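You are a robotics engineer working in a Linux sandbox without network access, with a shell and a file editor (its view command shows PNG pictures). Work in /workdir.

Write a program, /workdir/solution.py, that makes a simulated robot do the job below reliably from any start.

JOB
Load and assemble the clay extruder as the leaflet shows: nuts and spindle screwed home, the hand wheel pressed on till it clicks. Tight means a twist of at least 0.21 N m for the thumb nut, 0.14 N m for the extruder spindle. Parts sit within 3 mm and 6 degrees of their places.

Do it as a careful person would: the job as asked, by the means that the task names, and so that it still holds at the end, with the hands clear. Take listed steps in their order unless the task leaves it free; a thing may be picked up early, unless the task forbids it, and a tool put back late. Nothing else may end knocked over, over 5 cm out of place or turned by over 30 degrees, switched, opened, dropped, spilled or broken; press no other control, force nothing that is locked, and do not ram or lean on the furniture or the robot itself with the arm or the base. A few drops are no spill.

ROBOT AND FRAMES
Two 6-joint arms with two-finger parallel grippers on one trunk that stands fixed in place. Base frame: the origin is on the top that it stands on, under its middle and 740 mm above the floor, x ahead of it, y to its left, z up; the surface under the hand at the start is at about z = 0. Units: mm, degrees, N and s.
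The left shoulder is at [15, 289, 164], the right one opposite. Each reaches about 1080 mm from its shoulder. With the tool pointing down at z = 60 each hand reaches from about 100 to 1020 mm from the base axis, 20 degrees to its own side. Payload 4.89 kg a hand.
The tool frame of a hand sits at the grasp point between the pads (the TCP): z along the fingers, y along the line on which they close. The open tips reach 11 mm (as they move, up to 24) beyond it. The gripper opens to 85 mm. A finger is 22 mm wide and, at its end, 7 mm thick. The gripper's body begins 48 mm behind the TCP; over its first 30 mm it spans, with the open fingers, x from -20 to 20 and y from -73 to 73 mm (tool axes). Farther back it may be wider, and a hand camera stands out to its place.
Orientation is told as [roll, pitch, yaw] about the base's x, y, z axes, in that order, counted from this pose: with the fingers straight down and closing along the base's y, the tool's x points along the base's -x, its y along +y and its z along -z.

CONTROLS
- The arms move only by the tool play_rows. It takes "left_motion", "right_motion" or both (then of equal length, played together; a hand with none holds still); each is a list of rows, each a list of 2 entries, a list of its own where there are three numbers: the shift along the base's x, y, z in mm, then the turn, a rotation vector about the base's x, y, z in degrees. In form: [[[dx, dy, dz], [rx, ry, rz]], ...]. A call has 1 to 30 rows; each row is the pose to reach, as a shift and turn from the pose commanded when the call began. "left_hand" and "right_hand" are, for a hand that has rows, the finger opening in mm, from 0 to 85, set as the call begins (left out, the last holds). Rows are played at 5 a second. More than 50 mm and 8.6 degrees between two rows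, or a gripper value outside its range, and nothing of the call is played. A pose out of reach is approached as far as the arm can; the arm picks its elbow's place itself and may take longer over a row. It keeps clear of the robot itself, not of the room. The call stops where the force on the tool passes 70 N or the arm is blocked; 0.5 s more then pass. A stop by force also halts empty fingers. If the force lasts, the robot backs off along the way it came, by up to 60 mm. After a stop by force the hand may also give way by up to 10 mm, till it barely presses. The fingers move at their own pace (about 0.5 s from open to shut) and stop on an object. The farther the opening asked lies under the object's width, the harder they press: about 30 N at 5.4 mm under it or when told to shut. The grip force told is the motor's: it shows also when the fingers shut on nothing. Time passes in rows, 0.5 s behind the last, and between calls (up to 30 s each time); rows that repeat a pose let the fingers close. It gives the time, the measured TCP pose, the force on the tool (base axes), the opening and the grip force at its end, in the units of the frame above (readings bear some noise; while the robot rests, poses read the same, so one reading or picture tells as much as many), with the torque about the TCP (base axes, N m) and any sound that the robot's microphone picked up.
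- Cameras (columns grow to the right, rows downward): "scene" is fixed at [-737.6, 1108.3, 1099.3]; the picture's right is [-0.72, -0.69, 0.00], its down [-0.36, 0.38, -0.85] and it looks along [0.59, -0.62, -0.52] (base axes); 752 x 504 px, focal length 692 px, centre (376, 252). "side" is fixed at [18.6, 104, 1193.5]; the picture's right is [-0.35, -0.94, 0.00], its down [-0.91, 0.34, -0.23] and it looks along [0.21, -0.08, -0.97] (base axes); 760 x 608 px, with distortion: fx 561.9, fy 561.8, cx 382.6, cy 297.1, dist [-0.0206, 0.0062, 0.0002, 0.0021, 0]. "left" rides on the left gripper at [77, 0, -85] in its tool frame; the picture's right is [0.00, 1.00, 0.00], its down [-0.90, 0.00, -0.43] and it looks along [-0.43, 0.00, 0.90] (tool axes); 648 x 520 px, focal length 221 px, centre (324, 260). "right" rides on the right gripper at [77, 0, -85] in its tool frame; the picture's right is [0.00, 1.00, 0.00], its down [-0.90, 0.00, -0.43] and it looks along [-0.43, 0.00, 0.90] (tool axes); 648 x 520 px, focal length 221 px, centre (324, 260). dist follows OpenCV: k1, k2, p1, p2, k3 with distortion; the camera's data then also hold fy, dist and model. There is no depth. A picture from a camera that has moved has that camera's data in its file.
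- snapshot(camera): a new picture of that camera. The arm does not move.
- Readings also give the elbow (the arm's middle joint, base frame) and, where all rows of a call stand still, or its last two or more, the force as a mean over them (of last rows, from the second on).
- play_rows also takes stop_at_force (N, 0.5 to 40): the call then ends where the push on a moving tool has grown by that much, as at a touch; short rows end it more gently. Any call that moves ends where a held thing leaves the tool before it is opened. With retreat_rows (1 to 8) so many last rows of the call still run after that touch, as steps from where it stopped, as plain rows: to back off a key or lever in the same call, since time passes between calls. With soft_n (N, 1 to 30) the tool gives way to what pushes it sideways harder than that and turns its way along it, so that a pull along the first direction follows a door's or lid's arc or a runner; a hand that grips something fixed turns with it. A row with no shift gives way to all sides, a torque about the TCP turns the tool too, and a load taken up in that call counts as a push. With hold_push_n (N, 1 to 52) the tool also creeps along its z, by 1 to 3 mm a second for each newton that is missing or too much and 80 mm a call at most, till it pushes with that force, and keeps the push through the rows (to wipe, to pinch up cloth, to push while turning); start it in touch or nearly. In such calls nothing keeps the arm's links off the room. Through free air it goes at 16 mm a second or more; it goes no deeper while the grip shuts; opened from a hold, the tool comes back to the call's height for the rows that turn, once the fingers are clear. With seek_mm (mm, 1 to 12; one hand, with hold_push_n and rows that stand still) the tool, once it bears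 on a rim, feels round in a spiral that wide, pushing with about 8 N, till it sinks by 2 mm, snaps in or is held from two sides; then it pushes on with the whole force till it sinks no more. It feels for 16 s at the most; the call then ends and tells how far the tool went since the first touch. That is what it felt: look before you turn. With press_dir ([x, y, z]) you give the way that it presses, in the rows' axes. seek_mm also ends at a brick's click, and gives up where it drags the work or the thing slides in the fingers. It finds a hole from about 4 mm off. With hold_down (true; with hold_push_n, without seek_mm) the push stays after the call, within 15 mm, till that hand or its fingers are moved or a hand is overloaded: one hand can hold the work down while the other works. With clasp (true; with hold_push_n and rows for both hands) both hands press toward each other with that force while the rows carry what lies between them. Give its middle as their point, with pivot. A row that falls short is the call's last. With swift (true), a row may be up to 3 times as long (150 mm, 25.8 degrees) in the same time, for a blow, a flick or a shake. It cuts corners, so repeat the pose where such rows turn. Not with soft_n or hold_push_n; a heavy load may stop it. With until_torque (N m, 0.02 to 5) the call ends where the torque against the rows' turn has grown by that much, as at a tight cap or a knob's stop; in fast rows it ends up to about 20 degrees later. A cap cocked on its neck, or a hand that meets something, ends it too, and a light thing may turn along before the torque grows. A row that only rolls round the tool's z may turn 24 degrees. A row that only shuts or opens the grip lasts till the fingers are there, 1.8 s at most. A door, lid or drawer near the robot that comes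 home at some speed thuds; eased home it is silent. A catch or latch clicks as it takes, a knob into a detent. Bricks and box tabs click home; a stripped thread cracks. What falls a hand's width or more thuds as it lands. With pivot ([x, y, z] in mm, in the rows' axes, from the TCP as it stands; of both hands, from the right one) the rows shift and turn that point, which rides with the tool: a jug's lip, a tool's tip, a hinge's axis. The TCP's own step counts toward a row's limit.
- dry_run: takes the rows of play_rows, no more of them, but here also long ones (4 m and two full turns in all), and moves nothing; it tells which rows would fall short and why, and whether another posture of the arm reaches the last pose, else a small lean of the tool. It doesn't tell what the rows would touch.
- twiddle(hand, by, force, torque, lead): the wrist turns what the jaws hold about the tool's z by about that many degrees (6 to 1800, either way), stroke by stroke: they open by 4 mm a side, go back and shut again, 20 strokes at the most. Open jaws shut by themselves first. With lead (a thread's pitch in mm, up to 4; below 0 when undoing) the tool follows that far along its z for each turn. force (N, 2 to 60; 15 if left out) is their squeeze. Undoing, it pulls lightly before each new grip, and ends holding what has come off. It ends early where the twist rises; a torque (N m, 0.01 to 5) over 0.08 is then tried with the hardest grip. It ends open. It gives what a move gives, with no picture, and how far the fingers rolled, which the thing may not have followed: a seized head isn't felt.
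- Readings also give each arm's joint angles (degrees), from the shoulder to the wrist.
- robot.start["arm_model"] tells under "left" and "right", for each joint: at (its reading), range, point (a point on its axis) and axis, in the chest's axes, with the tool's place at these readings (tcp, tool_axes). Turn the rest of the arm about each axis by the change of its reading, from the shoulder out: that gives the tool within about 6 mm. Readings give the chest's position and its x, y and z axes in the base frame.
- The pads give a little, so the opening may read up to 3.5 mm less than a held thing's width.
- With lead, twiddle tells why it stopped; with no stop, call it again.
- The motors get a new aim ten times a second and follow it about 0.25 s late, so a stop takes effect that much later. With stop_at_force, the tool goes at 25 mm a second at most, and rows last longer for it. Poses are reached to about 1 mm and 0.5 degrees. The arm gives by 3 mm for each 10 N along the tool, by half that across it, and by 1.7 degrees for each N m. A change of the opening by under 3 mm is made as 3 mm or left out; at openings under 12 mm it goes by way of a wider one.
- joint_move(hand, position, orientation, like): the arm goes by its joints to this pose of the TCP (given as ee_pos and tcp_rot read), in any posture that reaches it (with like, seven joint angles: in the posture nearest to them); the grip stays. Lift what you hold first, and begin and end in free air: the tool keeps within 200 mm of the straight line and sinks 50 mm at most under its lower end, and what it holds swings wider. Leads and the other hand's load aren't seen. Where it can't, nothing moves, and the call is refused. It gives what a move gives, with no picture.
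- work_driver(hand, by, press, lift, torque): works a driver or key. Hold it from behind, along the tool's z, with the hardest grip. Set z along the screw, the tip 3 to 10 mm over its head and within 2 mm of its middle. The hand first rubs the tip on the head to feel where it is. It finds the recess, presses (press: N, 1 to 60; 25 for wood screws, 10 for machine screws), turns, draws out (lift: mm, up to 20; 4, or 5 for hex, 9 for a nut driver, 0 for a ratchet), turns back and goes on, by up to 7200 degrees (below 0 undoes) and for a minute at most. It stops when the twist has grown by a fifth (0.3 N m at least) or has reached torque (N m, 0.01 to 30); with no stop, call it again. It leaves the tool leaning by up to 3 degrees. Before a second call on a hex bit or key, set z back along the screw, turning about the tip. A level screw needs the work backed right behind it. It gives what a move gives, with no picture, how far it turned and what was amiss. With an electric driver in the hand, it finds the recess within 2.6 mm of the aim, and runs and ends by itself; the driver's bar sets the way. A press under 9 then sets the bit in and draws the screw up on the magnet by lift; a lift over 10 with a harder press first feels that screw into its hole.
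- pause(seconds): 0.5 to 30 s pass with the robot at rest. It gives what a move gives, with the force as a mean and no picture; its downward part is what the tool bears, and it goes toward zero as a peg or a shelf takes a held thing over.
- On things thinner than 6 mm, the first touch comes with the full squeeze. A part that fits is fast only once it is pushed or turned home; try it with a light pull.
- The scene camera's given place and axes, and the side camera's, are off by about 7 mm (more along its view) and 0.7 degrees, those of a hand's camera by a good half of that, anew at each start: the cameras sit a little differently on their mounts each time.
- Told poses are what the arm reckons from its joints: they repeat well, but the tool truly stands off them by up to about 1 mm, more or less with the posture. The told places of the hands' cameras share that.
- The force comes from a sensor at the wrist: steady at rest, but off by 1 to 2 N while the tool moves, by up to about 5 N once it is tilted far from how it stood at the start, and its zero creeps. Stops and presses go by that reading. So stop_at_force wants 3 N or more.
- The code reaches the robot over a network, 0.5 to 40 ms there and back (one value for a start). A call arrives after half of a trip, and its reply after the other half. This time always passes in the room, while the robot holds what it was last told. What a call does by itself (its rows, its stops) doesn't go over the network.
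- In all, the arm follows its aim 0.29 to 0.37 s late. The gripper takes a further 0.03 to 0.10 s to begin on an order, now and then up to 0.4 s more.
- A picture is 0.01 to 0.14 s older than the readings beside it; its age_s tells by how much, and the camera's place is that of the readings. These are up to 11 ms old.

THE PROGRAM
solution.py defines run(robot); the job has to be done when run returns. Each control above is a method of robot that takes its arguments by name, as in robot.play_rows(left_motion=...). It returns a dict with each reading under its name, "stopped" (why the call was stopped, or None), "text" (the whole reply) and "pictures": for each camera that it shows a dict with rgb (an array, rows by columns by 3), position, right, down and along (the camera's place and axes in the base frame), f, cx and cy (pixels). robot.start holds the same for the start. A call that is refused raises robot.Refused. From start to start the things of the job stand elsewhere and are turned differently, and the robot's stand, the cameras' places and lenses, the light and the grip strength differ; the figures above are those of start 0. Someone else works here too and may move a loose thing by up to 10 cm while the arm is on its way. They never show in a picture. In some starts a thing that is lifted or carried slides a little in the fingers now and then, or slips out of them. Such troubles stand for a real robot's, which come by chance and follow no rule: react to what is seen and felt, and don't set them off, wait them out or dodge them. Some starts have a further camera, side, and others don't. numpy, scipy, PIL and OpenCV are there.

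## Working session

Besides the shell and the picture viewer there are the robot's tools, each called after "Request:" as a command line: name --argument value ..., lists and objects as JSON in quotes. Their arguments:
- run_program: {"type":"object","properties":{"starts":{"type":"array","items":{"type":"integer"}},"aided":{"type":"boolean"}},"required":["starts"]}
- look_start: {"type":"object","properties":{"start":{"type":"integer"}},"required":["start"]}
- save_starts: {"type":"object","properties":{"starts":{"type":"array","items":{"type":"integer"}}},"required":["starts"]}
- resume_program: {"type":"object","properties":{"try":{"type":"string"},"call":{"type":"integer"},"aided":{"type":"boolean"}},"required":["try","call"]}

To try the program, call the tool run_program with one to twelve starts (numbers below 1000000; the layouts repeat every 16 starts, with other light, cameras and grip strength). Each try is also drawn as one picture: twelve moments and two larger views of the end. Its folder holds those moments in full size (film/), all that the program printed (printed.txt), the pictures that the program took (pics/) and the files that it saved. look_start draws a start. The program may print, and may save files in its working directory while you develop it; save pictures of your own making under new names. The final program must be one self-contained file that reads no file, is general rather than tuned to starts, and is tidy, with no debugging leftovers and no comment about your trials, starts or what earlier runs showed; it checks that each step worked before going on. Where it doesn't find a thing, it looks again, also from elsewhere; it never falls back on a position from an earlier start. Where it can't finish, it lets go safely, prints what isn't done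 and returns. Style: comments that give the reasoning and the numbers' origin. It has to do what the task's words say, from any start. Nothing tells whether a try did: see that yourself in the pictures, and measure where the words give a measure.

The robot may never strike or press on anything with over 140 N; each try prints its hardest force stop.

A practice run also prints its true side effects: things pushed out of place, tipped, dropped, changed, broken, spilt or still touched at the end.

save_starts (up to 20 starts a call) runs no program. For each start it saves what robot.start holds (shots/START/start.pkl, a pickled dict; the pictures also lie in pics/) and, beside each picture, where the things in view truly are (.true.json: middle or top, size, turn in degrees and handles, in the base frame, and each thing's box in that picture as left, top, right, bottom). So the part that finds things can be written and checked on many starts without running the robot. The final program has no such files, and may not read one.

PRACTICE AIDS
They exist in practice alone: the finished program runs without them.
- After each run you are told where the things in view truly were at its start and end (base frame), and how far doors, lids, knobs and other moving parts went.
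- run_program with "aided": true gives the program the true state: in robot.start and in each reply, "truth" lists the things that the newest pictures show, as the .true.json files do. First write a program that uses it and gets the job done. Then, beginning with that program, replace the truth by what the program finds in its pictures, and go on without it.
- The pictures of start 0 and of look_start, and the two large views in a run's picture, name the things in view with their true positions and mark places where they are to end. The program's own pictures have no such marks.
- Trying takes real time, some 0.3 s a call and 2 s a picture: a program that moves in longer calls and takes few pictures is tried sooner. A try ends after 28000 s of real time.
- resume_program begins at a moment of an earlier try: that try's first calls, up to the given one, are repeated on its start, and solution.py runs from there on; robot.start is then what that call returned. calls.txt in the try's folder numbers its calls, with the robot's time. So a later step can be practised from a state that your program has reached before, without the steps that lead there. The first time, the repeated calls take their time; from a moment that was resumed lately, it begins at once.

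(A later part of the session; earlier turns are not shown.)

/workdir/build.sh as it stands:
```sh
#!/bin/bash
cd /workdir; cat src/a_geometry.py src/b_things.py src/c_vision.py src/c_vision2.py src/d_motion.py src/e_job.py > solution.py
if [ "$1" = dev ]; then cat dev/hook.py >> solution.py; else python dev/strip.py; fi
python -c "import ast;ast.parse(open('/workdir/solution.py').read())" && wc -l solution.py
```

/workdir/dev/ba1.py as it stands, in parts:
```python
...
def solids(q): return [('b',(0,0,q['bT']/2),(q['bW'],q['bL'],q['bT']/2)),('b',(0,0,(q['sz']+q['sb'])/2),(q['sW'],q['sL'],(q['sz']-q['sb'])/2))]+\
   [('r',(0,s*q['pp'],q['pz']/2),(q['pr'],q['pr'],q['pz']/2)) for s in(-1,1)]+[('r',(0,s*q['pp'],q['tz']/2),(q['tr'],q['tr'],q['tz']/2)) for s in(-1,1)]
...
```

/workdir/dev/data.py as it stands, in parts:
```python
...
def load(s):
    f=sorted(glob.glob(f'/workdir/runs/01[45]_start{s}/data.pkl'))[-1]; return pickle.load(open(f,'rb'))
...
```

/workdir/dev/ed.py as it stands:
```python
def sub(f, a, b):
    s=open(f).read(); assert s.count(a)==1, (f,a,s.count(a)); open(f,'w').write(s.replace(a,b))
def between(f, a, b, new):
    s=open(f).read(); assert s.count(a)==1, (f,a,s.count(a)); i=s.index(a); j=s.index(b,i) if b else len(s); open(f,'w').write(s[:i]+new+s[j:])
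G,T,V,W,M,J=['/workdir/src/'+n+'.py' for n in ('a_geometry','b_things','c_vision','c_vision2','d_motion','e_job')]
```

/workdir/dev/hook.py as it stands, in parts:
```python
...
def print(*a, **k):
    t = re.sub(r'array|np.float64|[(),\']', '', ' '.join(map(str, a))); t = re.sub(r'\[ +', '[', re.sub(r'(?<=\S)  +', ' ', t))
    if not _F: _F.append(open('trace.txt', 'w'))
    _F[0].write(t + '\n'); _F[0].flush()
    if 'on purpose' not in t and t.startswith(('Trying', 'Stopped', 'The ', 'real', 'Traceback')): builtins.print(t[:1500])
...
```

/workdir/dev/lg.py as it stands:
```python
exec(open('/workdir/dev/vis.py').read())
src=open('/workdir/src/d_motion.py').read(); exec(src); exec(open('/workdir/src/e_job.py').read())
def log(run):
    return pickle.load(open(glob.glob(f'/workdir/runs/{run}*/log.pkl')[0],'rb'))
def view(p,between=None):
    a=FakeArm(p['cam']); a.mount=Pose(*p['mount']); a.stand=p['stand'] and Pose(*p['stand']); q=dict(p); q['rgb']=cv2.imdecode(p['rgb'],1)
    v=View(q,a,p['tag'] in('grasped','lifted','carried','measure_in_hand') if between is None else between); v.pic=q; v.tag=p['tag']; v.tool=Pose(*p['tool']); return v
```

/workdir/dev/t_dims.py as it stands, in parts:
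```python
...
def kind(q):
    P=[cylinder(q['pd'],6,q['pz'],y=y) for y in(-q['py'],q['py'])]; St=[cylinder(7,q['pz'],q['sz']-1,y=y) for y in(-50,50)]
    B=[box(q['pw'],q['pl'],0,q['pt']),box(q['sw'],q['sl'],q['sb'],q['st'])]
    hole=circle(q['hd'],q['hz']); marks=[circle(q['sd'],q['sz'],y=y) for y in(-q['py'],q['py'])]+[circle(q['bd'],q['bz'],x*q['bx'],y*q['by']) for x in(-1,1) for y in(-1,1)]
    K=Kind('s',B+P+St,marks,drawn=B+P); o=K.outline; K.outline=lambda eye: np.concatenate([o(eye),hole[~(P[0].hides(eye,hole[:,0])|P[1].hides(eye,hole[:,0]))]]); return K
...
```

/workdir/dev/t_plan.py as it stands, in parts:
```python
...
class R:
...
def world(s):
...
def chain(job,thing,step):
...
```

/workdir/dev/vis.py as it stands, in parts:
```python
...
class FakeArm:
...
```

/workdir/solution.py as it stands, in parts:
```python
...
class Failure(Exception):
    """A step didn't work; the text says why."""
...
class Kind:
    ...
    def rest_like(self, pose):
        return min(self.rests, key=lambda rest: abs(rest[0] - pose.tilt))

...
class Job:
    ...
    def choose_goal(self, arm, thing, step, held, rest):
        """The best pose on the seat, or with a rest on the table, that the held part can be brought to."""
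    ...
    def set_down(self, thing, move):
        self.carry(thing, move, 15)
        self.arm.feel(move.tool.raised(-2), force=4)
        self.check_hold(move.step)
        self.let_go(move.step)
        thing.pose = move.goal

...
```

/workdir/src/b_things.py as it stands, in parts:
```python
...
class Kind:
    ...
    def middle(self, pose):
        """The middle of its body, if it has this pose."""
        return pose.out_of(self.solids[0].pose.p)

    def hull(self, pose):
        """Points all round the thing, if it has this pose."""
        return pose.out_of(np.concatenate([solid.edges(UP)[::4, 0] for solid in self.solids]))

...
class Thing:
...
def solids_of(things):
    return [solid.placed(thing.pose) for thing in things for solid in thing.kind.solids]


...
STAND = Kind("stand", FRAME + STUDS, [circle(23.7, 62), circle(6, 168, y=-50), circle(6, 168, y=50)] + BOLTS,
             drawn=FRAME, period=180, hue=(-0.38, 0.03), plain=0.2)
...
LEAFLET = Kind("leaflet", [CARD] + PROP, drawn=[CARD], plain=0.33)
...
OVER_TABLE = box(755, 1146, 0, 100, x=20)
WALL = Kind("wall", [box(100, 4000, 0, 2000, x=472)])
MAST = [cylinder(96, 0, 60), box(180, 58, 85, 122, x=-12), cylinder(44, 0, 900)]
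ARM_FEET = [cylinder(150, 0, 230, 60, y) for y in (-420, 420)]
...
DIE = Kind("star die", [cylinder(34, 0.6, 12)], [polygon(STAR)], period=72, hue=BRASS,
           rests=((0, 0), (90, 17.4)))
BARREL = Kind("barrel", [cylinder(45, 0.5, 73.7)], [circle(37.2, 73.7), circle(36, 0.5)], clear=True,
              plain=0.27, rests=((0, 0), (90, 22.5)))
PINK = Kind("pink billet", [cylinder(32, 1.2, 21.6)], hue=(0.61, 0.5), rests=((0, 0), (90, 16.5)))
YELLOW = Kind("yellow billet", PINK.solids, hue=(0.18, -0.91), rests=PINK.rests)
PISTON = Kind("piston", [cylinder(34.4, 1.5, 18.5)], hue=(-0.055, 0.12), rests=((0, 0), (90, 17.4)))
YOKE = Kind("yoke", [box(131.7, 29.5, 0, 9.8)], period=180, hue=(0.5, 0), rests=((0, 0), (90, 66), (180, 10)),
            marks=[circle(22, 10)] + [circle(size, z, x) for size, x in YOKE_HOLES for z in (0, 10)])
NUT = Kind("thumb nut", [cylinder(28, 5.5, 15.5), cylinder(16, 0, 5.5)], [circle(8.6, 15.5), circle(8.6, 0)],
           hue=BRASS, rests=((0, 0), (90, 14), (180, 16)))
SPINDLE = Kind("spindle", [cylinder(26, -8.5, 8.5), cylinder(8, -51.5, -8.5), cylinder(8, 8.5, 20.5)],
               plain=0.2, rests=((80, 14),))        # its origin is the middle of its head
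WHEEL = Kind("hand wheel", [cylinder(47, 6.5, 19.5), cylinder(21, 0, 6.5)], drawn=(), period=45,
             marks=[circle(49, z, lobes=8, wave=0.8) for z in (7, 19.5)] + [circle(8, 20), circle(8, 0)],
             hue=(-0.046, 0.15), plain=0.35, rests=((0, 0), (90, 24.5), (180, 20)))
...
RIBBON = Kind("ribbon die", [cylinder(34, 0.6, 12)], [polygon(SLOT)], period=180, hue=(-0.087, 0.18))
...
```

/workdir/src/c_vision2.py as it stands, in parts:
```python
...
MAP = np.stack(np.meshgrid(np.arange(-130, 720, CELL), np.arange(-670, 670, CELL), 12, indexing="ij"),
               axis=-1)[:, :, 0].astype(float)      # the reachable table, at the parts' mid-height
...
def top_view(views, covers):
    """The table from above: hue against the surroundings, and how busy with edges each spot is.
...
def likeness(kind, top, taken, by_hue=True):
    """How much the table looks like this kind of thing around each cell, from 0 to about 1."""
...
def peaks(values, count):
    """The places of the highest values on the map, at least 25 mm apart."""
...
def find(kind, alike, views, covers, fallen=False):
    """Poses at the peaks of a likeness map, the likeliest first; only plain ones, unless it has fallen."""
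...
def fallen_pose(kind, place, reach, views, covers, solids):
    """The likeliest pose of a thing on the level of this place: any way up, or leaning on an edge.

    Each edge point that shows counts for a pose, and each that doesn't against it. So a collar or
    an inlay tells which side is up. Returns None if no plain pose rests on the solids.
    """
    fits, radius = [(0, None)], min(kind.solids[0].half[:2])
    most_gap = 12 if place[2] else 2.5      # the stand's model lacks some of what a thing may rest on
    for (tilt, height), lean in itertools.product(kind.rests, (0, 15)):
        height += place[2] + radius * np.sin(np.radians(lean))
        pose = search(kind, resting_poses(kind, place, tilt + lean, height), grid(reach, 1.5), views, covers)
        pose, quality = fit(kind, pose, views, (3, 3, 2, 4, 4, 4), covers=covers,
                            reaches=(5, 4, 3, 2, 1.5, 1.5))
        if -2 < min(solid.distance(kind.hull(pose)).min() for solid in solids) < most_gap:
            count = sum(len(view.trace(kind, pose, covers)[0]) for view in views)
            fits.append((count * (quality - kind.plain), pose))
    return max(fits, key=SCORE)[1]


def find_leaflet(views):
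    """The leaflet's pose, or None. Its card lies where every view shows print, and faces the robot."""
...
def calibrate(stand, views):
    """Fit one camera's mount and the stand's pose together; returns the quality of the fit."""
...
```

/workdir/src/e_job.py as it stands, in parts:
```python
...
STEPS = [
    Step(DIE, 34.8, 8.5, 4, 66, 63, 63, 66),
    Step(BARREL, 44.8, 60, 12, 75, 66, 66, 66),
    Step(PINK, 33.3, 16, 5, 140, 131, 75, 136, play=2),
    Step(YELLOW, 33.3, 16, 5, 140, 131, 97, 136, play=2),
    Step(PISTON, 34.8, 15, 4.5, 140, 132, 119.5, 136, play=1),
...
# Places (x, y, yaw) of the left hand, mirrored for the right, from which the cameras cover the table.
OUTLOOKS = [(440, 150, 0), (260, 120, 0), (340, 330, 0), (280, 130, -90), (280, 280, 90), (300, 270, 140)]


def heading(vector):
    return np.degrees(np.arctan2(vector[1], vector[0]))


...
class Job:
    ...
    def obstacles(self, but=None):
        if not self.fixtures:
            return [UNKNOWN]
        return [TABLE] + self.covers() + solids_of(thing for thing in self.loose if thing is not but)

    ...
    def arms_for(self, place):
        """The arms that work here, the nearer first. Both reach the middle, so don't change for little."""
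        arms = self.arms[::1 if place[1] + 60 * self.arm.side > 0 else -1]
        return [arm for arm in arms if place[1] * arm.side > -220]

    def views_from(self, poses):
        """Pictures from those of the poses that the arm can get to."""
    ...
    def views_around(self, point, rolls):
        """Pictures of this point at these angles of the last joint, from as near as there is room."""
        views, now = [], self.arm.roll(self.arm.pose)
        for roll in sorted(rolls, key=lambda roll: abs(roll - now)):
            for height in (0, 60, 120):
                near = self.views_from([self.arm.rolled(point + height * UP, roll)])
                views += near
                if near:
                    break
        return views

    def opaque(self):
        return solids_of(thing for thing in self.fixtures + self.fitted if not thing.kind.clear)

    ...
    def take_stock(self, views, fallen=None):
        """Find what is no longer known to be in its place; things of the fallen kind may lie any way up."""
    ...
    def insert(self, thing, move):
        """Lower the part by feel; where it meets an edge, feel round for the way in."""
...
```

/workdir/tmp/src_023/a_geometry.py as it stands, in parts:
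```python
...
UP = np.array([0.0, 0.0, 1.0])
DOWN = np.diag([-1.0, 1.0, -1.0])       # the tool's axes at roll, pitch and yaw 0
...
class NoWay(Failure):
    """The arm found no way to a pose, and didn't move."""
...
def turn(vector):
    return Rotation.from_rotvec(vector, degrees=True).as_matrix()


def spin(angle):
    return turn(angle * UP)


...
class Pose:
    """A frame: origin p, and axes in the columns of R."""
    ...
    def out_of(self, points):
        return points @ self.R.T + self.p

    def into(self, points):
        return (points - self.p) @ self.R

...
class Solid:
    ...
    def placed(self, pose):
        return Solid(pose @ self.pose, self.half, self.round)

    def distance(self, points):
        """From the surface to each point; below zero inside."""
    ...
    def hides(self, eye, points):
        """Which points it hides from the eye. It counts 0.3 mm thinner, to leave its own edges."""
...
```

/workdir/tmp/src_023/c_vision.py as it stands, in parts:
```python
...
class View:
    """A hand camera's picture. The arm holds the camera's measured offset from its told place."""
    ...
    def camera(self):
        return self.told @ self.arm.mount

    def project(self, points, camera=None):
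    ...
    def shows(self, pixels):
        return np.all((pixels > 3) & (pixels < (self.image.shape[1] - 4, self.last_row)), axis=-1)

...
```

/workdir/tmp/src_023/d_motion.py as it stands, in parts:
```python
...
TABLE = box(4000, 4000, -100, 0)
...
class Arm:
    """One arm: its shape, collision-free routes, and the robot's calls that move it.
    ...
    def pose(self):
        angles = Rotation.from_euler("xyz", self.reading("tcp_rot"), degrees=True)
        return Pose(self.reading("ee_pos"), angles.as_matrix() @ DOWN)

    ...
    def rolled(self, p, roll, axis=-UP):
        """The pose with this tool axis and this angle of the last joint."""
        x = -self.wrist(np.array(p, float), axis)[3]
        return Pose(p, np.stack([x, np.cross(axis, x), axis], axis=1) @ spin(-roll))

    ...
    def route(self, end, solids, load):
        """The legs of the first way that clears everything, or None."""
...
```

View /workdir/runs/026_start20021/film.png

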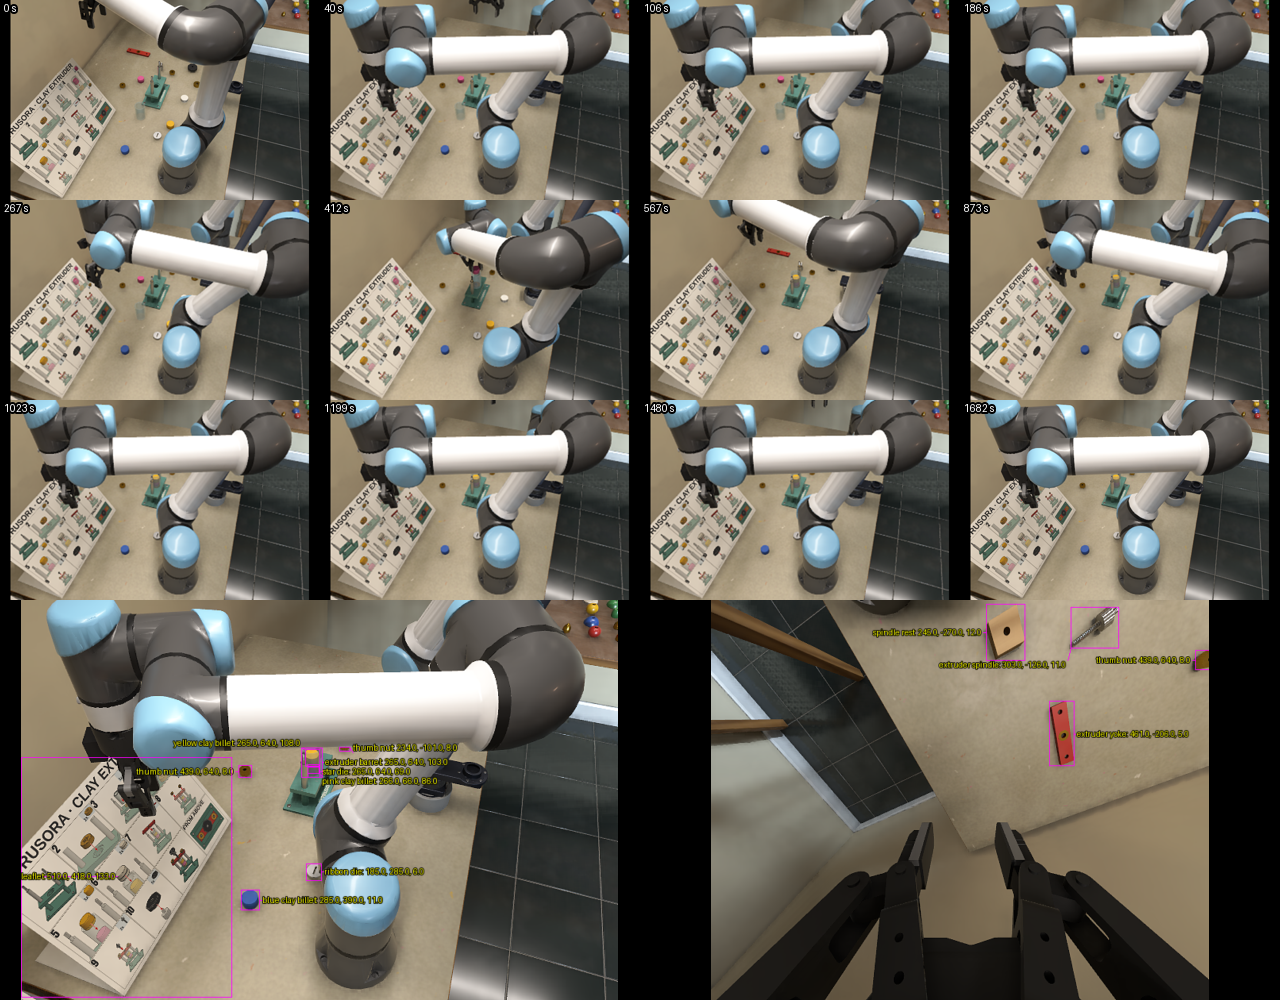

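```bash
cd /workdir && python - <<'EOF'
import glob, cv2, numpy as np
tiles=[]
for s in (20016,20017):
    for f in sorted(glob.glob(f'runs/026_start{s}/pics/*_*.png'), key=lambda f:int(f.split('/')[-1].split('_')[0]))[-2:]:
        im=cv2.imread(f); tiles.append(cv2.resize(im[100:300,224:424],(320,320),interpolation=cv2.INTER_CUBIC)); cv2.putText(tiles[-1],str(s),(2,16),0,0.6,(0,0,255),1)
cv2.imwrite('tmp/ends.png',np.hstack(tiles))
EOF
ls runs/026_start20021/pics | grep png | sort -n | tr '\n' ' ' | cut -c1-4000 | sed 's/.png//g; s/_left/l/g; s/_right/r/g'
```

```text
000l 000r 000_scene 000_side 007l 012l 016l 021l 026l 030l 039r 044r 048r 053r 058r 062r 068r 074r 078r 085r 090r 095r 105l 111l 115l 122l 127l 132l 218r 233r 237r 241r 246r 250r 254r 263l 267l 271l 276l 280l 284l 293r 298r 302r 310r 336r 340r 352l 376l 381l 388l 411l 415l 559l 585l 608l 612l 619l 635l 639l 645l 649l 653l 657l 661l 665l 673r 677r 682r 686r 690r 694r 703l 707l 711l 720l 732l 736l 741l 745l 750l 754l 758l 762l 770r 774r 778r 782r 787r 791r 799l 803l 808l 816l 825l 832l 844l 848l 853l 857l 861l 865l 869l 874l 882r 886r 890r 894r 898r 902r 911l 915l 920l 929l 936l 944l 956l 960l 965l 969l 973l 977l 981l 985l 994r 998r 1002r 1006r 1010r 1014r 1022l 1026l 1031l 1039l 1051l 1055l 1061l 1065l 1069l 1073l 1077l 1081l 1089r 1093r 1097r 1101r 1105r 1109r 1118l 1122l 1126l 1134l 1143l 1150l 1162l 1166l 1171l 1175l 1179l 1183l 1187l 1191l 1199r 1203r 1207r 1211r 1216r 1220r 1228l 1232l 1236l 1245l 1252l 1260l 1272l 1276l 1281l 1285l 1289l 1293l 1297l 1301l 1309r 1313r 1317r 1321r 1325r 1330r 1338l 1342l 1347l 1352l 1356l 1360l 1365l 1369l 1373l 1381r 1385r 1389r 1393r 1397r 1401r 1409l 1413l 1417l 1421l 1425l 1429l 1438r 1442r 1446r 1450r 1454r 1458r 
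```

View /workdir/tmp/ends.png

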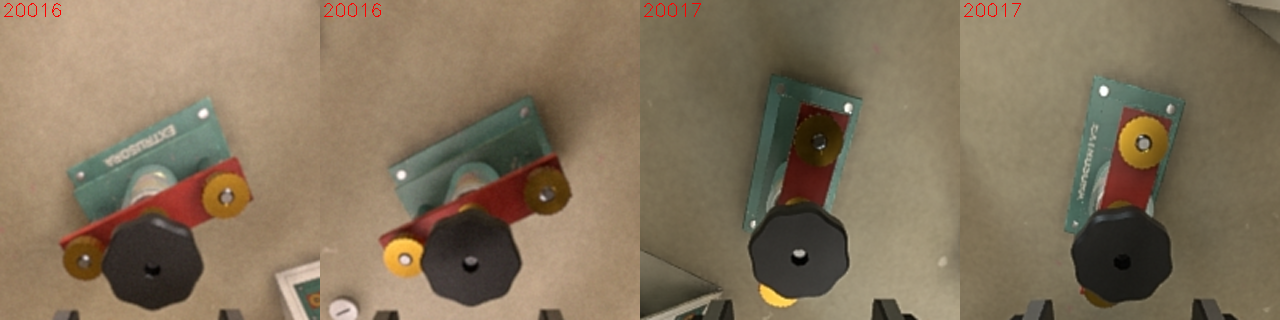

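```bash
cd /workdir && python - <<'EOF'
import glob, cv2, numpy as np, json
tiles=[]
for n in ('703_left','707_left','711_left','720_left','799_left','816_left','825_left','832_left','1039_left'):
    f=f'runs/026_start20021/pics/{n}.png'; im=cv2.imread(f); j=json.load(open(f[:-3]+'json'))
    j=j.get('camera',j)
    print(n, np.round(j['position']), np.round(j['along'],2))
    t=cv2.resize(im[40:340,124:524],(400,300)); cv2.putText(t,n,(2,16),0,0.6,(0,0,255),1); tiles.append(t)
cv2.imwrite('tmp/p.png',np.vstack([np.hstack(tiles[i:i+3]) for i in (0,3,6)]))
EOF
```

```text
703_left [205. 116. 341.] [ 0.33 -0.29 -0.9 ]
707_left [336.  89. 340.] [-0.41 -0.14 -0.9 ]
711_left [249. -11. 341.] [ 0.08  0.42 -0.9 ]
720_left [243. 140. 311.] [ 0.11 -0.41 -0.9 ]
799_left [206. 115. 340.] [ 0.32 -0.29 -0.9 ]
816_left [212.  11. 311.] [ 0.31  0.3  -0.9 ]
825_left [300. 128. 310.] [-0.21 -0.38 -0.9 ]
832_left [305. 134. 311.] [-0.22 -0.37 -0.9 ]
1039_left [243. 140. 311.] [ 0.11 -0.41 -0.9 ]
```

View /workdir/tmp/p.png

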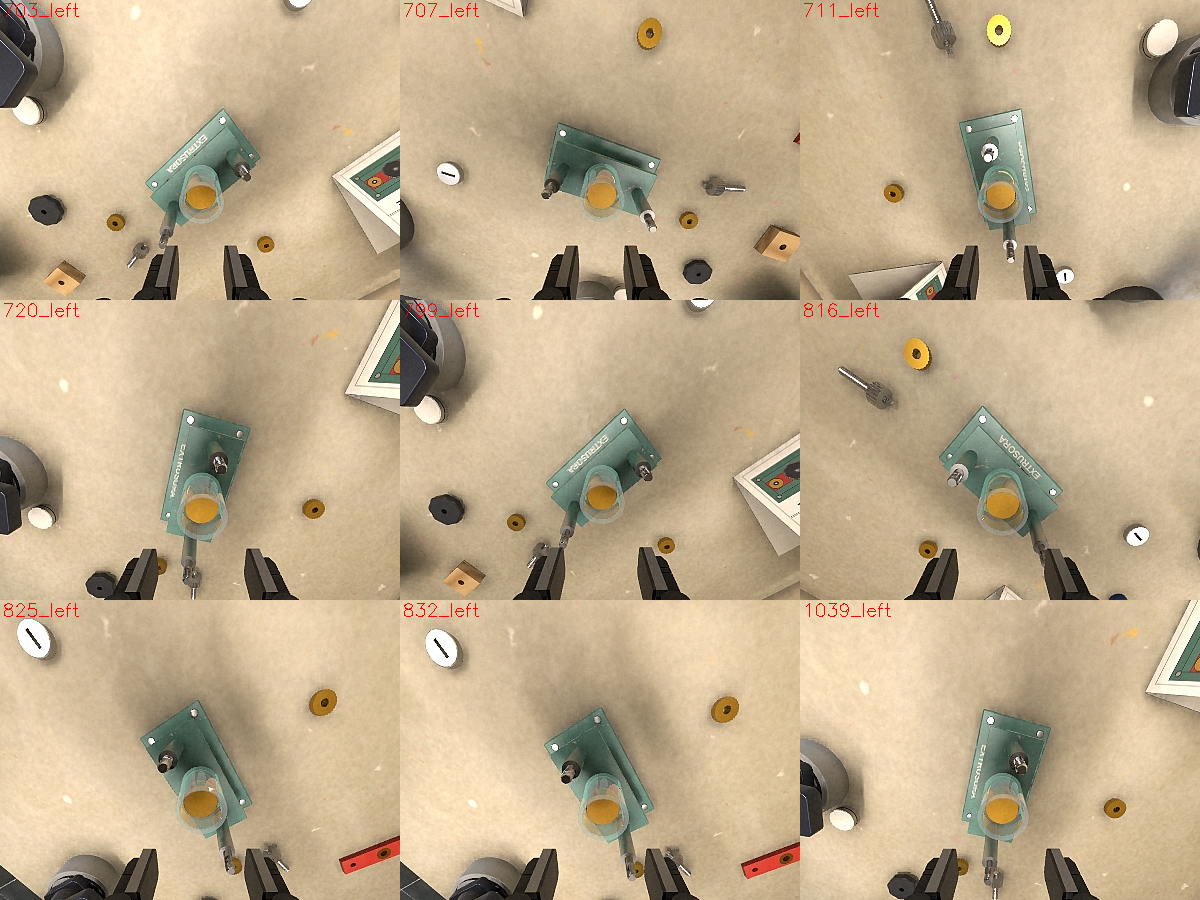

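```bash
cd /workdir && cat dev/vis.py | cut -c1-220; cat runs/026_start20021/pics/703_left.json; cat > dev/pics.py <<'EOF'
exec(open('/workdir/dev/lg.py').read())
import json, os
def pics(run):
    arms={n:FakeArm(n) for n in('left','right')}; V={}
    for f in glob.glob(f'/workdir/runs/{run}/pics/*.png'):
        n,c=os.path.basename(f)[:-4].split('_')
        if c in arms and int(n):
            V[int(n)]=(f,c)
    class Lazy(dict):
        def __missing__(s,n):
            f,c=V[n]; j=json.load(open(f[:-3]+'json')); j['rgb']=cv2.imread(f)[...,::-1]; v=View(j,arms[c]); v.pic=j; v.n=n; s[n]=v; return v
    return arms,sorted(V),Lazy()
def bearings(run,stand):
    arms,ns,V=pics(run); first=[V[n] for n in ns[:24]]
    for a in arms.values(): calibrate(Pose(stand),[v for v in first if v.arm is a])
    leaf=find_leaflet(first[:12]); st=arms['left'].stand
    return arms,ns,V,[Thing(STAND,st),Thing(LEAFLET,leaf),Thing(WALL,st)]
EOF
cat > dev/t_21.py <<'EOF'
exec(open('/workdir/dev/pics.py').read())
arms,ns,V,fix=bearings('026_start20021',(265,65,0)); st=fix[0].pose
fitted=[Thing(s.kind,st@Pose((0,0,s.home))) for s in STEPS[:4]]
covers=MAST+ARM_FEET+solids_of(fix+fitted)
P=np.array([47,-54,12.])
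for lo,hi in((645,694),(741,791),(853,902),(1352,1401)):
    views=[V[n] for n in ns if lo<=n<=hi]
    print(lo,len(views),'seen by',[(v.n,v.project(P).round().astype(int).tolist(),int(np.linalg.norm(v.camera.p-P)),[int(s.hides(v.camera.p,P)) for s in MAST]) for v in views if v.shows(v.project(P))])
    top=top_view(views,covers); top[OVER_TABLE.placed(st).distance(MAP)>0]=0
    cell=np.unravel_index(np.argmin(np.linalg.norm(MAP-P,axis=-1)),MAP.shape[:2]); print(' top',top[cell].round(3))
    for by in(True,False):
        a=likeness(PISTON,top,covers,by); print('  like',by,a[cell].round(2),[p[:2].astype(int).tolist() for p in peaks(a,7)])
EOF
python dev/t_21.py
```

```text
import sys; sys.path.insert(0,'/workdir/dev')
from data import *
import time
for f in ('a_geometry','b_things','c_vision','c_vision2'): exec(open(f'/workdir/src/{f}.py').read())
class FakeArm:
    def __init__(s,name): s.name=name; s.mount=Pose()
def dataset(s):
    D=load(s); arms={h:FakeArm(h) for h in('left','right')}; V=[]
    for p in D['pics']:
        v=View(p,arms[p['cam']]); v.tag=p['tag']; v.pic=p; V.append(v)
    return D['T'],arms,V
def draw(v,kind,pose,k=4,half=60,covers=()):
    pts,u,n=v.trace(kind,pose,covers); c=np.clip(u.mean(0).astype(int),half,(648-half,520-half)) if len(u) else np.array([324,260]); o=c-half
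    im=up(bgr(v.pic)[o[1]:o[1]+2*half,o[0]:o[0]+2*half],k)
    for a in u: cv2.circle(im,tuple((((a-o+.5)*k-.5)*8).round().astype(int).tolist()),6,(0,255,0),-1,cv2.LINE_AA,3)
    return im
def yaw(pose): return np.degrees(np.arctan2(pose.R[1,0],pose.R[0,0]))
def vec(m): return np.r_[m.p,Rotation.from_matrix(m.R).as_rotvec(degrees=True)]
np.set_printoptions(precision=2,suppress=True,linewidth=170)
KINDS={'star die':DIE,'extruder barrel':BARREL,'pink clay billet':PINK,'yellow clay billet':YELLOW,'extruder piston':PISTON,'extruder yoke':YOKE,'thumb nut A':NUT,'thumb nut B':NUT,'extruder spindle':SPINDLE,'hand wheel'
def calibrated(s):
    cal=pickle.load(open('/workdir/tmp/cal.pkl','rb')); T,arms,V=dataset(s)
    for h,a in arms.items(): c=cal[s,h]; a.mount=Pose(*c[:2]); a.stand=Pose(*c[2:])
    return T,arms,V
def true_leaflet(T): L=T['leaflet']; return Pose((*L['centre'][:2],0),spin(L['yaw']+90))
{"position": [205.4, 115.9, 340.7], "right": [0.6612, 0.7503, 0.0001], "down": [0.6758, -0.5956, 0.4342], "along": [0.3258, -0.2871, -0.9008], "f": 221.0, "cx": 324.0, "cy": 260.0, "age_s": 0.03}645 12 seen by [(649, [201, 132], 442, [0, 1, 0]), (653, [62, 146], 577, [0, 0, 0]), (665, [543, 93], 515, [0, 0, 0]), (677, [393, 89], 408, [0, 0, 0]), (682, [546, 101], 508, [0, 0, 0]), (686, [412, 260], 463, [0, 0, 0]), (694, [154, 161], 472, [0, 0, 0])]
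 top [-0.04  0.08  0.  ]
  like True 0.81 [[143, -169], [185, 284], [44, -55], [-79, -436], [-40, 395], [296, -112], [-64, -415]]
  like False 0.59 [[299, -118], [284, 377], [437, 62], [233, -103], [185, 278], [62, -46], [458, -208]]
741 12 seen by [(745, [197, 48], 453, [0, 1, 0]), (762, [562, 193], 575, [0, 0, 0]), (774, [376, 38], 417, [0, 0, 0]), (782, [450, 243], 478, [0, 0, 0]), (787, [143, 20], 474, [0, 0, 0]), (791, [144, 231], 521, [0, 0, 0])]
 top [-0.04  0.1   0.  ]
  like True 0.82 [[140, -169], [44, -55], [182, 284], [-79, -403], [296, -109], [-55, -391], [149, -145]]
  like False 0.62 [[299, -115], [437, 62], [62, -52], [233, -103], [284, 377], [185, 281], [68, -25]]
853 12 seen by [(865, [147, 249], 552, [0, 0, 0]), (869, [631, 32], 587, [0, 0, 0]), (894, [499, 195], 496, [0, 0, 0]), (898, [79, 118], 531, [0, 0, 0])]
 top [-0.02  0.09  0.01]
  like True 0.71 [[146, -166], [185, 284], [-67, 419], [41, -55], [-76, -283], [-58, 395], [122, -175]]
  like False 0.69 [[299, -118], [62, -52], [437, 62], [233, -103], [158, -181], [188, 281], [290, 377]]
1352 12 seen by [(1356, [198, 48], 454, [0, 1, 0]), (1373, [559, 193], 575, [0, 0, 0]), (1385, [375, 37], 417, [0, 0, 0]), (1393, [448, 243], 477, [0, 0, 0]), (1397, [144, 20], 475, [0, 0, 0]), (1401, [143, 231], 519, [0, 0, 0])]
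 top [-0.04  0.1   0.01]
  like True 0.81 [[140, -169], [182, 284], [44, -55], [-79, -403], [296, -112], [-55, -391], [149, -145]]
  like False 0.61 [[299, -118], [437, 62], [62, -52], [233, -103], [284, 377], [185, 281], [68, -25]]
```

```bash
cd /workdir && cat > dev/t_21b.py <<'EOF'
exec(open('/workdir/dev/pics.py').read())
exec(open('/workdir/dev/t_plan.py').read().split("if __name__")[0].split('\n',1)[1])
arms,ns,V,fix=bearings('026_start20021',(265,65,0)); st=fix[0].pose
fitted=[Thing(s.kind,st@Pose((0,0,s.home))) for s in STEPS[:4]]
covers=MAST+ARM_FEET+solids_of(fix+fitted)
job=Job(R()); job.park=lambda:None; job.fixtures=fix; job.fitted=fitted
for a in job.arms: a.stand=st
job.take_stock([V[n] for n in ns[:24]]) if 0 else None
views=[V[n] for n in ns if 645<=n<=694]
job.loose=[Thing(WHEEL,Pose((143,-167,0))),Thing(NUT,Pose((234,-101,0))),Thing(RIBBON,Pose((185,285,0)))]
top=top_view(views,covers); top[OVER_TABLE.placed(st).distance(MAP)>0]=0
print([(p.p.round(1),round(p.tilt)) for p in find(PISTON,likeness(PISTON,top,covers+solids_of(job.loose)),views,covers,True)])
for xy in((47,-54),(60,-35),(66,0),(20,-63),(0,66),(-30,-60),(75,-60),(90,30)):
    th=Thing(PISTON,Pose((*xy,0))); job.loose.append(th); print(xy,chain(job,th,STEPS[4])); job.loose.remove(th)
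_fit=fit
def fit(*a,**k):
    p,q=_fit(*a,**k); print('   ',st.into(p.p).round(),round(p.tilt),round(q,2)); return p,q
for vs in((703,707,711),(799,803,808)):
    print(vs); p=fallen_pose(PISTON,st.p+136*UP,66,[V[n] for n in vs],MAST+job.opaque(),[TABLE]+solids_of([t for t in fix[:1]+fitted if not t.kind.clear])); print(p and st.into(p.p))
EOF
python dev/t_21b.py
```

```text
[(array([ 46.4, -54.9,   0. ]), 0), (array([ 318.7, -142. ,   17.4]), 90), (array([ 289.1, -123.6,   17.4]), 90), (array([-30.6, 413.2,  17.4]), 90), (array([ -81.1, -412.1,   17.4]), 90)]
(47, -54) r35>0 r0
(60, -35) r35>0 r0
(66, 0) r45t>0 r0
(20, -63) r20>0 r0
(0, 66) r35>0 r0
(-30, -60) r20>0 r0
(75, -60) r20>0 r0
(90, 30) r35>0 r0
(703, 707, 711)
    [  1.  -0. 133.] 1 0.45
    [  1.  -2. 133.] 16 0.44
    [  6. -13. 155.] 89 0.25
    [  0. -15. 156.] 106 0.27
[  1.13  -2.03 132.92]
(799, 803, 808)
    [  1.  -0. 133.] 1 0.45
    [ -1.  -1. 133.] 19 0.43
    [  6. -13. 155.] 89 0.25
    [  0. -15. 157.] 107 0.26
[ -1.46  -0.73 133.28]
```

```bash
cd /workdir && cat dev/exam.py; cat > dev/t_q.py <<'EOF'
exec(open('/workdir/dev/lg.py').read())
K={s.kind.name:s.kind for s in STEPS}
NAMES={DIE:'star die',BARREL:'extruder barrel',PINK:'pink clay billet',YELLOW:'yellow clay billet',PISTON:'extruder piston',YOKE:'extruder yoke',NUT:'thumb nut',SPINDLE:'extruder spindle',WHEEL:'hand wheel'}
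for r in sorted(glob.glob('/workdir/runs/02[235]*/log.pkl')):
    L=pickle.load(open(r,'rb')); G={}
    for p in L:
        if p['tag']=='examine' and p.get('extra') and isinstance(p['extra'][0],str) and p['extra'][1][2]>0: G.setdefault(id(p['extra'][1]),[]).append(p)
    for ps in list(G.values())[:2]:
        kind,place=K[ps[0]['extra'][0]],ps[0]['extra'][1]; vs=[view(p) for p in ps]; st=vs[0].arm.stand
        th=[Thing(STAND,st)]+[Thing(s.kind,st@Pose((0,s.y,s.home),spin(s.spin))) for s in STEPS[:ps[0]['step']]]
        op=solids_of(t for t in th if not t.kind.clear)
        p=fallen_pose(kind,place,66,vs,MAST+op,[TABLE]+op)
        q=p and fit(kind,p,vs,(1,1,1,1,1,1),covers=MAST+op)[1]
        T=[(np.round(t['centre']-st.p).tolist(),t['tilt']) for t in ps[-1]['truth'] if t['name']==NAMES[kind]]
        print(r.split('/')[-2],kind.name,p and (st.into(kind.middle(p)).round(),round(p.tilt),round(q,2),kind.plain),T,flush=True)
EOF
timeout 550 python dev/t_q.py
```

```text
import sys,re,glob,numpy as np
ok=0
for f in sorted(glob.glob(f'/workdir/runs/{sys.argv[1]}*/trace.txt')):
    s=f.split('start')[1].split('/')[0]; nd=0
    for l in open(f):
        nd+='DROP' in l
        if ' examined ' in l:
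            m=re.search(r'-> \[(.*?)\] (\d+) true \[(.*?)\] (\d+)',l)
            if m:
                e=np.array(m[1].split(),float)-np.array(m[3].split(),float); t1,t2=int(m[2]),int(m[4])
                dt=abs(t1-t2) if l[7:11] in('thum','hand','yoke','spin') else min(abs(t1-t2),abs(180-t1-t2))
                if np.abs(e).max()<2.2 and dt<5: ok+=1; continue
            print(s,l.strip()[:150])
    print(s,'drops',nd,end='; ')
print('good',ok)
022_start61 yellow billet None [([-1219.0, 255.0, -729.0], 0)]
023_start59 yoke None [([104.0, 59.0, 15.0], 90)]
023_start59 yoke None [([104.0, 59.0, 15.0], 90)]
```

```bash
cd /workdir && python - <<'EOF'
import sys; sys.path.insert(0,'dev')
from ed import *
sub(J, '''            for height in (0, 60, 120):
                near = self.views_from([self.arm.rolled(point + height * UP, roll)])
                views += near
''', '''            over = self.arm.rolled(point, roll)
            for shift in SIDESTEPS:
                near = self.views_from([over @ Pose(shift)])
                views += near
''')
sub(J, '''(280, 280, 90), (300, 270, 140)]
''', '''(280, 280, 90), (300, 270, 140)]
# Shifts in the tool frame that keep what lies under the hand in the picture: up, and then aside for
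# a thing beside the mast. Toward +x the fingers would cover it.
SIDESTEPS = [(0, 0, 0), (0, 0, -60), (0, 0, -120), (0, 90, 0), (0, -90, 0), (-80, 0, 0),
             (0, 160, -50), (0, -160, -50), (-140, 0, -50)]
''')
sub(W, '''    most_gap = 12 if place[2] else 2.5      # the stand's model lacks some of what a thing may rest on
''', '''    # The stand's model lacks some of what a thing may rest on, and has rims like the thing's own.
    most_gap, least = (12, 1.2 * kind.plain) if place[2] else (2.5, kind.plain)
''')
sub(W, '''(count * (quality - kind.plain), pose)''', '''(count * (quality - least), pose)''')
EOF
cat > dev/t_cover.py <<'EOF'
exec(open('/workdir/dev/t_plan.py').read().split("if __name__")[0])
def travel(self,end,solids,load=()):
    if self.route(end,solids,load) is None: raise NoWay('x')
    self.reply=dict(self.reply); self.reply[self.name+'_ee_pos']=end.p; self.reply[self.name+'_tcp_rot']=Rotation.from_matrix(end.R@DOWN).as_euler('xyz',degrees=True)
Arm.travel=travel; Arm.look=lambda self: self.pose.out_of(np.array([77,0,-85.]))
s=int(sys.argv[1]); job=world(s); job.loose=[]; tilt=int(sys.argv[2]); print('stand',job.arm.stand.p.round(),'leaflet',job.fixtures[1].pose.p.round())
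ys=range(480,-481,-60); print('    ',*[f'{y:4}' for y in ys])
for x in range(640,-81,-60):
    row=[]
    for y in ys:
        th=Thing(DIE,Pose((x,y,17.4 if tilt else 0),spin(x*7+y*3)@turn((0,tilt,0)))); h=DIE.hull(th.pose)
        if min(o.distance(h).min() for o in job.obstacles()[1:])<1: row.append('   #'); continue
        P=np.array([x,y,0.]); job.arm=job.arms_for(P)[0]
        for a in job.arms: a.reply=R().start
        eyes=job.views_around(P+120*UP,(-120,0,120)); n=sum(not any(o.hides(e,P+6*UP) for o in MAST+job.opaque()) for e in eyes)
        job.loose=[th]; r=chain(job,th,STEPS[0]); job.loose=[]
        row.append(f'  {n}'+('X' if '**' in r else '.'))
    print(f'{x:4}',*row,flush=True)
EOF
(timeout 560 python dev/t_cover.py 21 0 > tmp/c0.txt 2>&1 &  timeout 560 python dev/t_cover.py 21 90 > tmp/c1.txt 2>&1; wait); cat tmp/c0.txt tmp/c1.txt
```

```text
stand [265.  66.   0.] leaflet [510. 418.   0.]
      480  420  360  300  240  180  120   60    0  -60 -120 -180 -240 -300 -360 -420 -480
 640   0X   0X   0X   0X   0X   2.   3.   2.   3.   3.   3.   2.   2.   2.   2.   3.   3.
 580    #    #    #    #    #   3.   3.   3.   3.   3.   3.   3.   3.   3.   3.   3.   3.
 520    #    #    #    #    #   2.   3.   3.   3.   3.   3.   3.   3.   3.   3.   3.   3.
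 460    #    #    #    #    #   2.   3.   3.   3.   3.   3.   3.   3.   3.   3.   3.   3.
 400    #    #    #    #    #   3.   3.   3.   3.   3.   3.   3.   3.   3.   3.   3.   3.
 340   3.   3.   3.   3.   3.   3.   3.   3.   3.   3.   3.   3.   3.   3.   3.   3.   3.
 280   3.   3.   3.   3.   3.   3.    #    #    #   3.   3.   3.   3.   3.   3.   3.   3.
 220   3.   3.   3.   3.   3.   3.    #    #    #   3.   3.   3.   3.   3.   3.   3.   3.
 160   3.   3.   3.   3.   3.   3.   3.   3.   3.   3.   3.   3.   3.   3.   3.   3.   3.
 100    #    #    #   3.   3.   3.   3.   3.   3.   3.   3.   3.   3.   3.    #    #    #
  40    #    #    #   3.   3.   3.   3.   3.    #   3.   3.   3.   3.   3.    #    #    #
 -20   1.    #   3.   3.   3.   3.   3.    #    #    #   3.   3.   3.   3.   3.    #   1.
 -80   0.   3.   3.   3.   3.   3.   3.   3.   2X   3.   3.   3.   3.   3.   3.   3.   0.
stand [265.  66.   0.] leaflet [510. 418.   0.]
      480  420  360  300  240  180  120   60    0  -60 -120 -180 -240 -300 -360 -420 -480
 640   0X   0X   0X   0X   0X   2X   3.   3.   3.   3.   3.   2.   2.   2.   2.   3.   3.
 580    #    #    #    #    #   3.   3.   3.   3.   3.   3.   3.   3.   3.   3.   3.   3.
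 520    #    #    #    #    #   2X   3.   3.   3.   3.   3.   3.   3.   3.   3.   3.   3.
 460    #    #    #    #    #   2.   3.   3.   3.   3.   3.   3.   3.   3.   3.   3.   3.
 400   3.   3.    #    #    #   3.   3.   3.   3.   3.   3.   3.   3.   3.   3.   3.   3.
 340   3.   3.   3.   3.   3.   3.   3.   3.   3.   3.   3.   3.   3.   3.   3.   3.   3.
 280   3.   3.   3.   3.   3.   3.    #    #    #   3.   3.   3.   3.   3.   3.   3.   3.
 220   3.   3.   3.   3.   3.   3.    #    #    #   3.   3.   3.   3.   3.   3.   3.   3.
 160   3.   3X   3.   3.   3.   3.   3.   3.   3.   3.   3.   3.   3.   3.   3.   3X   3.
 100    #    #    #   3.   3.   3.   3.   3.   3.   3.   3.   3.   3.   3.    #    #    #
  40    #    #    #   3.   3.   3.   3.   3.    #   3X   3.   3.   3.   3.    #    #    #
 -20   1.    #   3.   3.   3.   3.   3.    #    #    #   3.   3.   3.   3.   3.    #   1.
 -80   0.   3.   3.   3.   3.   3.   3.   3.   2.   3.   3.   3.   3.   3.   3.   3.   0.
```

```bash
cd /workdir && cat > dev/place.py <<'EOF'

# ===== development only: leave parts in awkward places, to practise the recovery =====
_rng = []; _left = set()
_take = Job.take
def _take2(job, thing, step):
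    move = _take(job, thing, step); arm = job.arm
    if not _rng: _rng.append(np.random.default_rng(int(abs(arm.stand.p[0]) * 1000) + SEED))
    g = _rng[0]; i = len(job.fitted)
    if i not in _left and (_left.add(i) or g.random() < CHANCE):
        big = [MAST[:1], MAST[:1], MAST[:1], ARM_FEET, solids_of(job.fixtures[1:2])][g.integers(5)]
        r = max(thing.kind.solids[0].half[:2]) if thing.kind is not YOKE else 15
        spots = np.c_[g.uniform((-60, -450), (600, 450), (6000, 2)), np.full(6000, 12)]
        d = np.min([s.distance(spots) for s in big], axis=0); o = np.min([s.distance(spots) for s in job.obstacles(but=thing)[1:]], axis=0)
        spots = spots[(d < r + 24) & (o > r + 15) & (spots[:, 1] * arm.side > -100)][:6]
        job.spare_spots = lambda *a: iter(spots); job.can_go_on = lambda *a: True
        rest = thing.kind.rest_like(thing.pose); goal = job.choose_goal(arm, thing, move.step, move.held, rest)
        del job.spare_spots, job.can_go_on
        if goal:
            try: job.set_down(thing, replace(move, goal=goal, rest=rest))
            except NoWay: return move
            print(f'{arm.robot.n:4} DROP {thing.kind.name} at', goal.p)
            raise Failure('left on purpose')
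    return move
Job.take = _take2
EOF
./build.sh && cp solution.py tmp/solution_027.py
```

```text
1418 solution.py
```

Request:
run_program --starts '[20021]' --aided false

```text
start 20021: the program ran to its end; ended at 1499 s after 1017 calls; force stops 0; side effects: none; picture: runs/027_start20021/film.png
truly, at the start (base frame, mm): star die middle [94.0, -61.0, 6.0], turned 50.0 degrees; extruder barrel middle [289.0, 207.0, 37.0], turned -134.0 degrees; pink clay billet middle [368.0, -2.0, 11.0], turned 40.0 degrees; yellow clay billet middle [149.0, 218.0, 11.0], turned 93.0 degrees; extruder piston middle [130.0, 53.0, 10.0], turned -71.0 degrees; extruder yoke middle [461.0, -206.0, 5.0], turned 178.0 degrees; thumb nut middle [234.0, -101.0, 8.0], turned -159.0 degrees; thumb nut middle [439.0, 64.0, 8.0], turned 9.0 degrees; extruder spindle middle [303.0, -126.0, 11.0], turned -127.0 degrees; hand wheel middle [143.0, -167.0, 10.0], turned -142.0 degrees; spindle rest middle [245.0, -270.0, 12.0], turned -90.0 degrees; leaflet middle [510.0, 418.0, 133.0], turned -92.0 degrees
truly, at the end (base frame, mm): star die middle [265.0, 64.0, 69.0], turned 162.0 degrees; extruder barrel middle [265.0, 65.0, 103.0], turned -162.0 degrees; pink clay billet middle [264.0, 64.0, 86.0], turned 72.0 degrees; yellow clay billet middle [264.0, 64.0, 108.0], turned 89.0 degrees; extruder piston middle [265.0, 65.0, 129.0], turned -11.0 degrees; extruder yoke middle [264.0, 65.0, 145.0], turned -90.0 degrees; thumb nut middle [265.0, 15.0, 158.0], turned -136.0 degrees; thumb nut middle [265.0, 115.0, 158.0], turned -66.0 degrees; extruder spindle middle [264.0, 65.0, 175.0], turned -141.0 degrees; hand wheel middle [264.0, 65.0, 209.0],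 turned -136.0 degrees; leaflet middle [510.0, 418.0, 133.0], turned -92.0 degrees; blue clay billet middle [285.0, 390.0, 11.0], turned -90.0 degrees; spindle rest middle [245.0, -270.0, 12.0], turned -90.0 degrees; ribbon die middle [185.0, 285.0, 6.0], turned -90.0 degrees
Trying again: the barrel isn't where it was seen.
Trying again: the yoke slipped out of the fingers.
The extruder is loaded and assembled.
```

```bash
cd /workdir && ./build.sh dev && (echo "SEED = 1; CHANCE = 0.5"; cat dev/place.py) >> solution.py
```

```text
1509 solution.py
```

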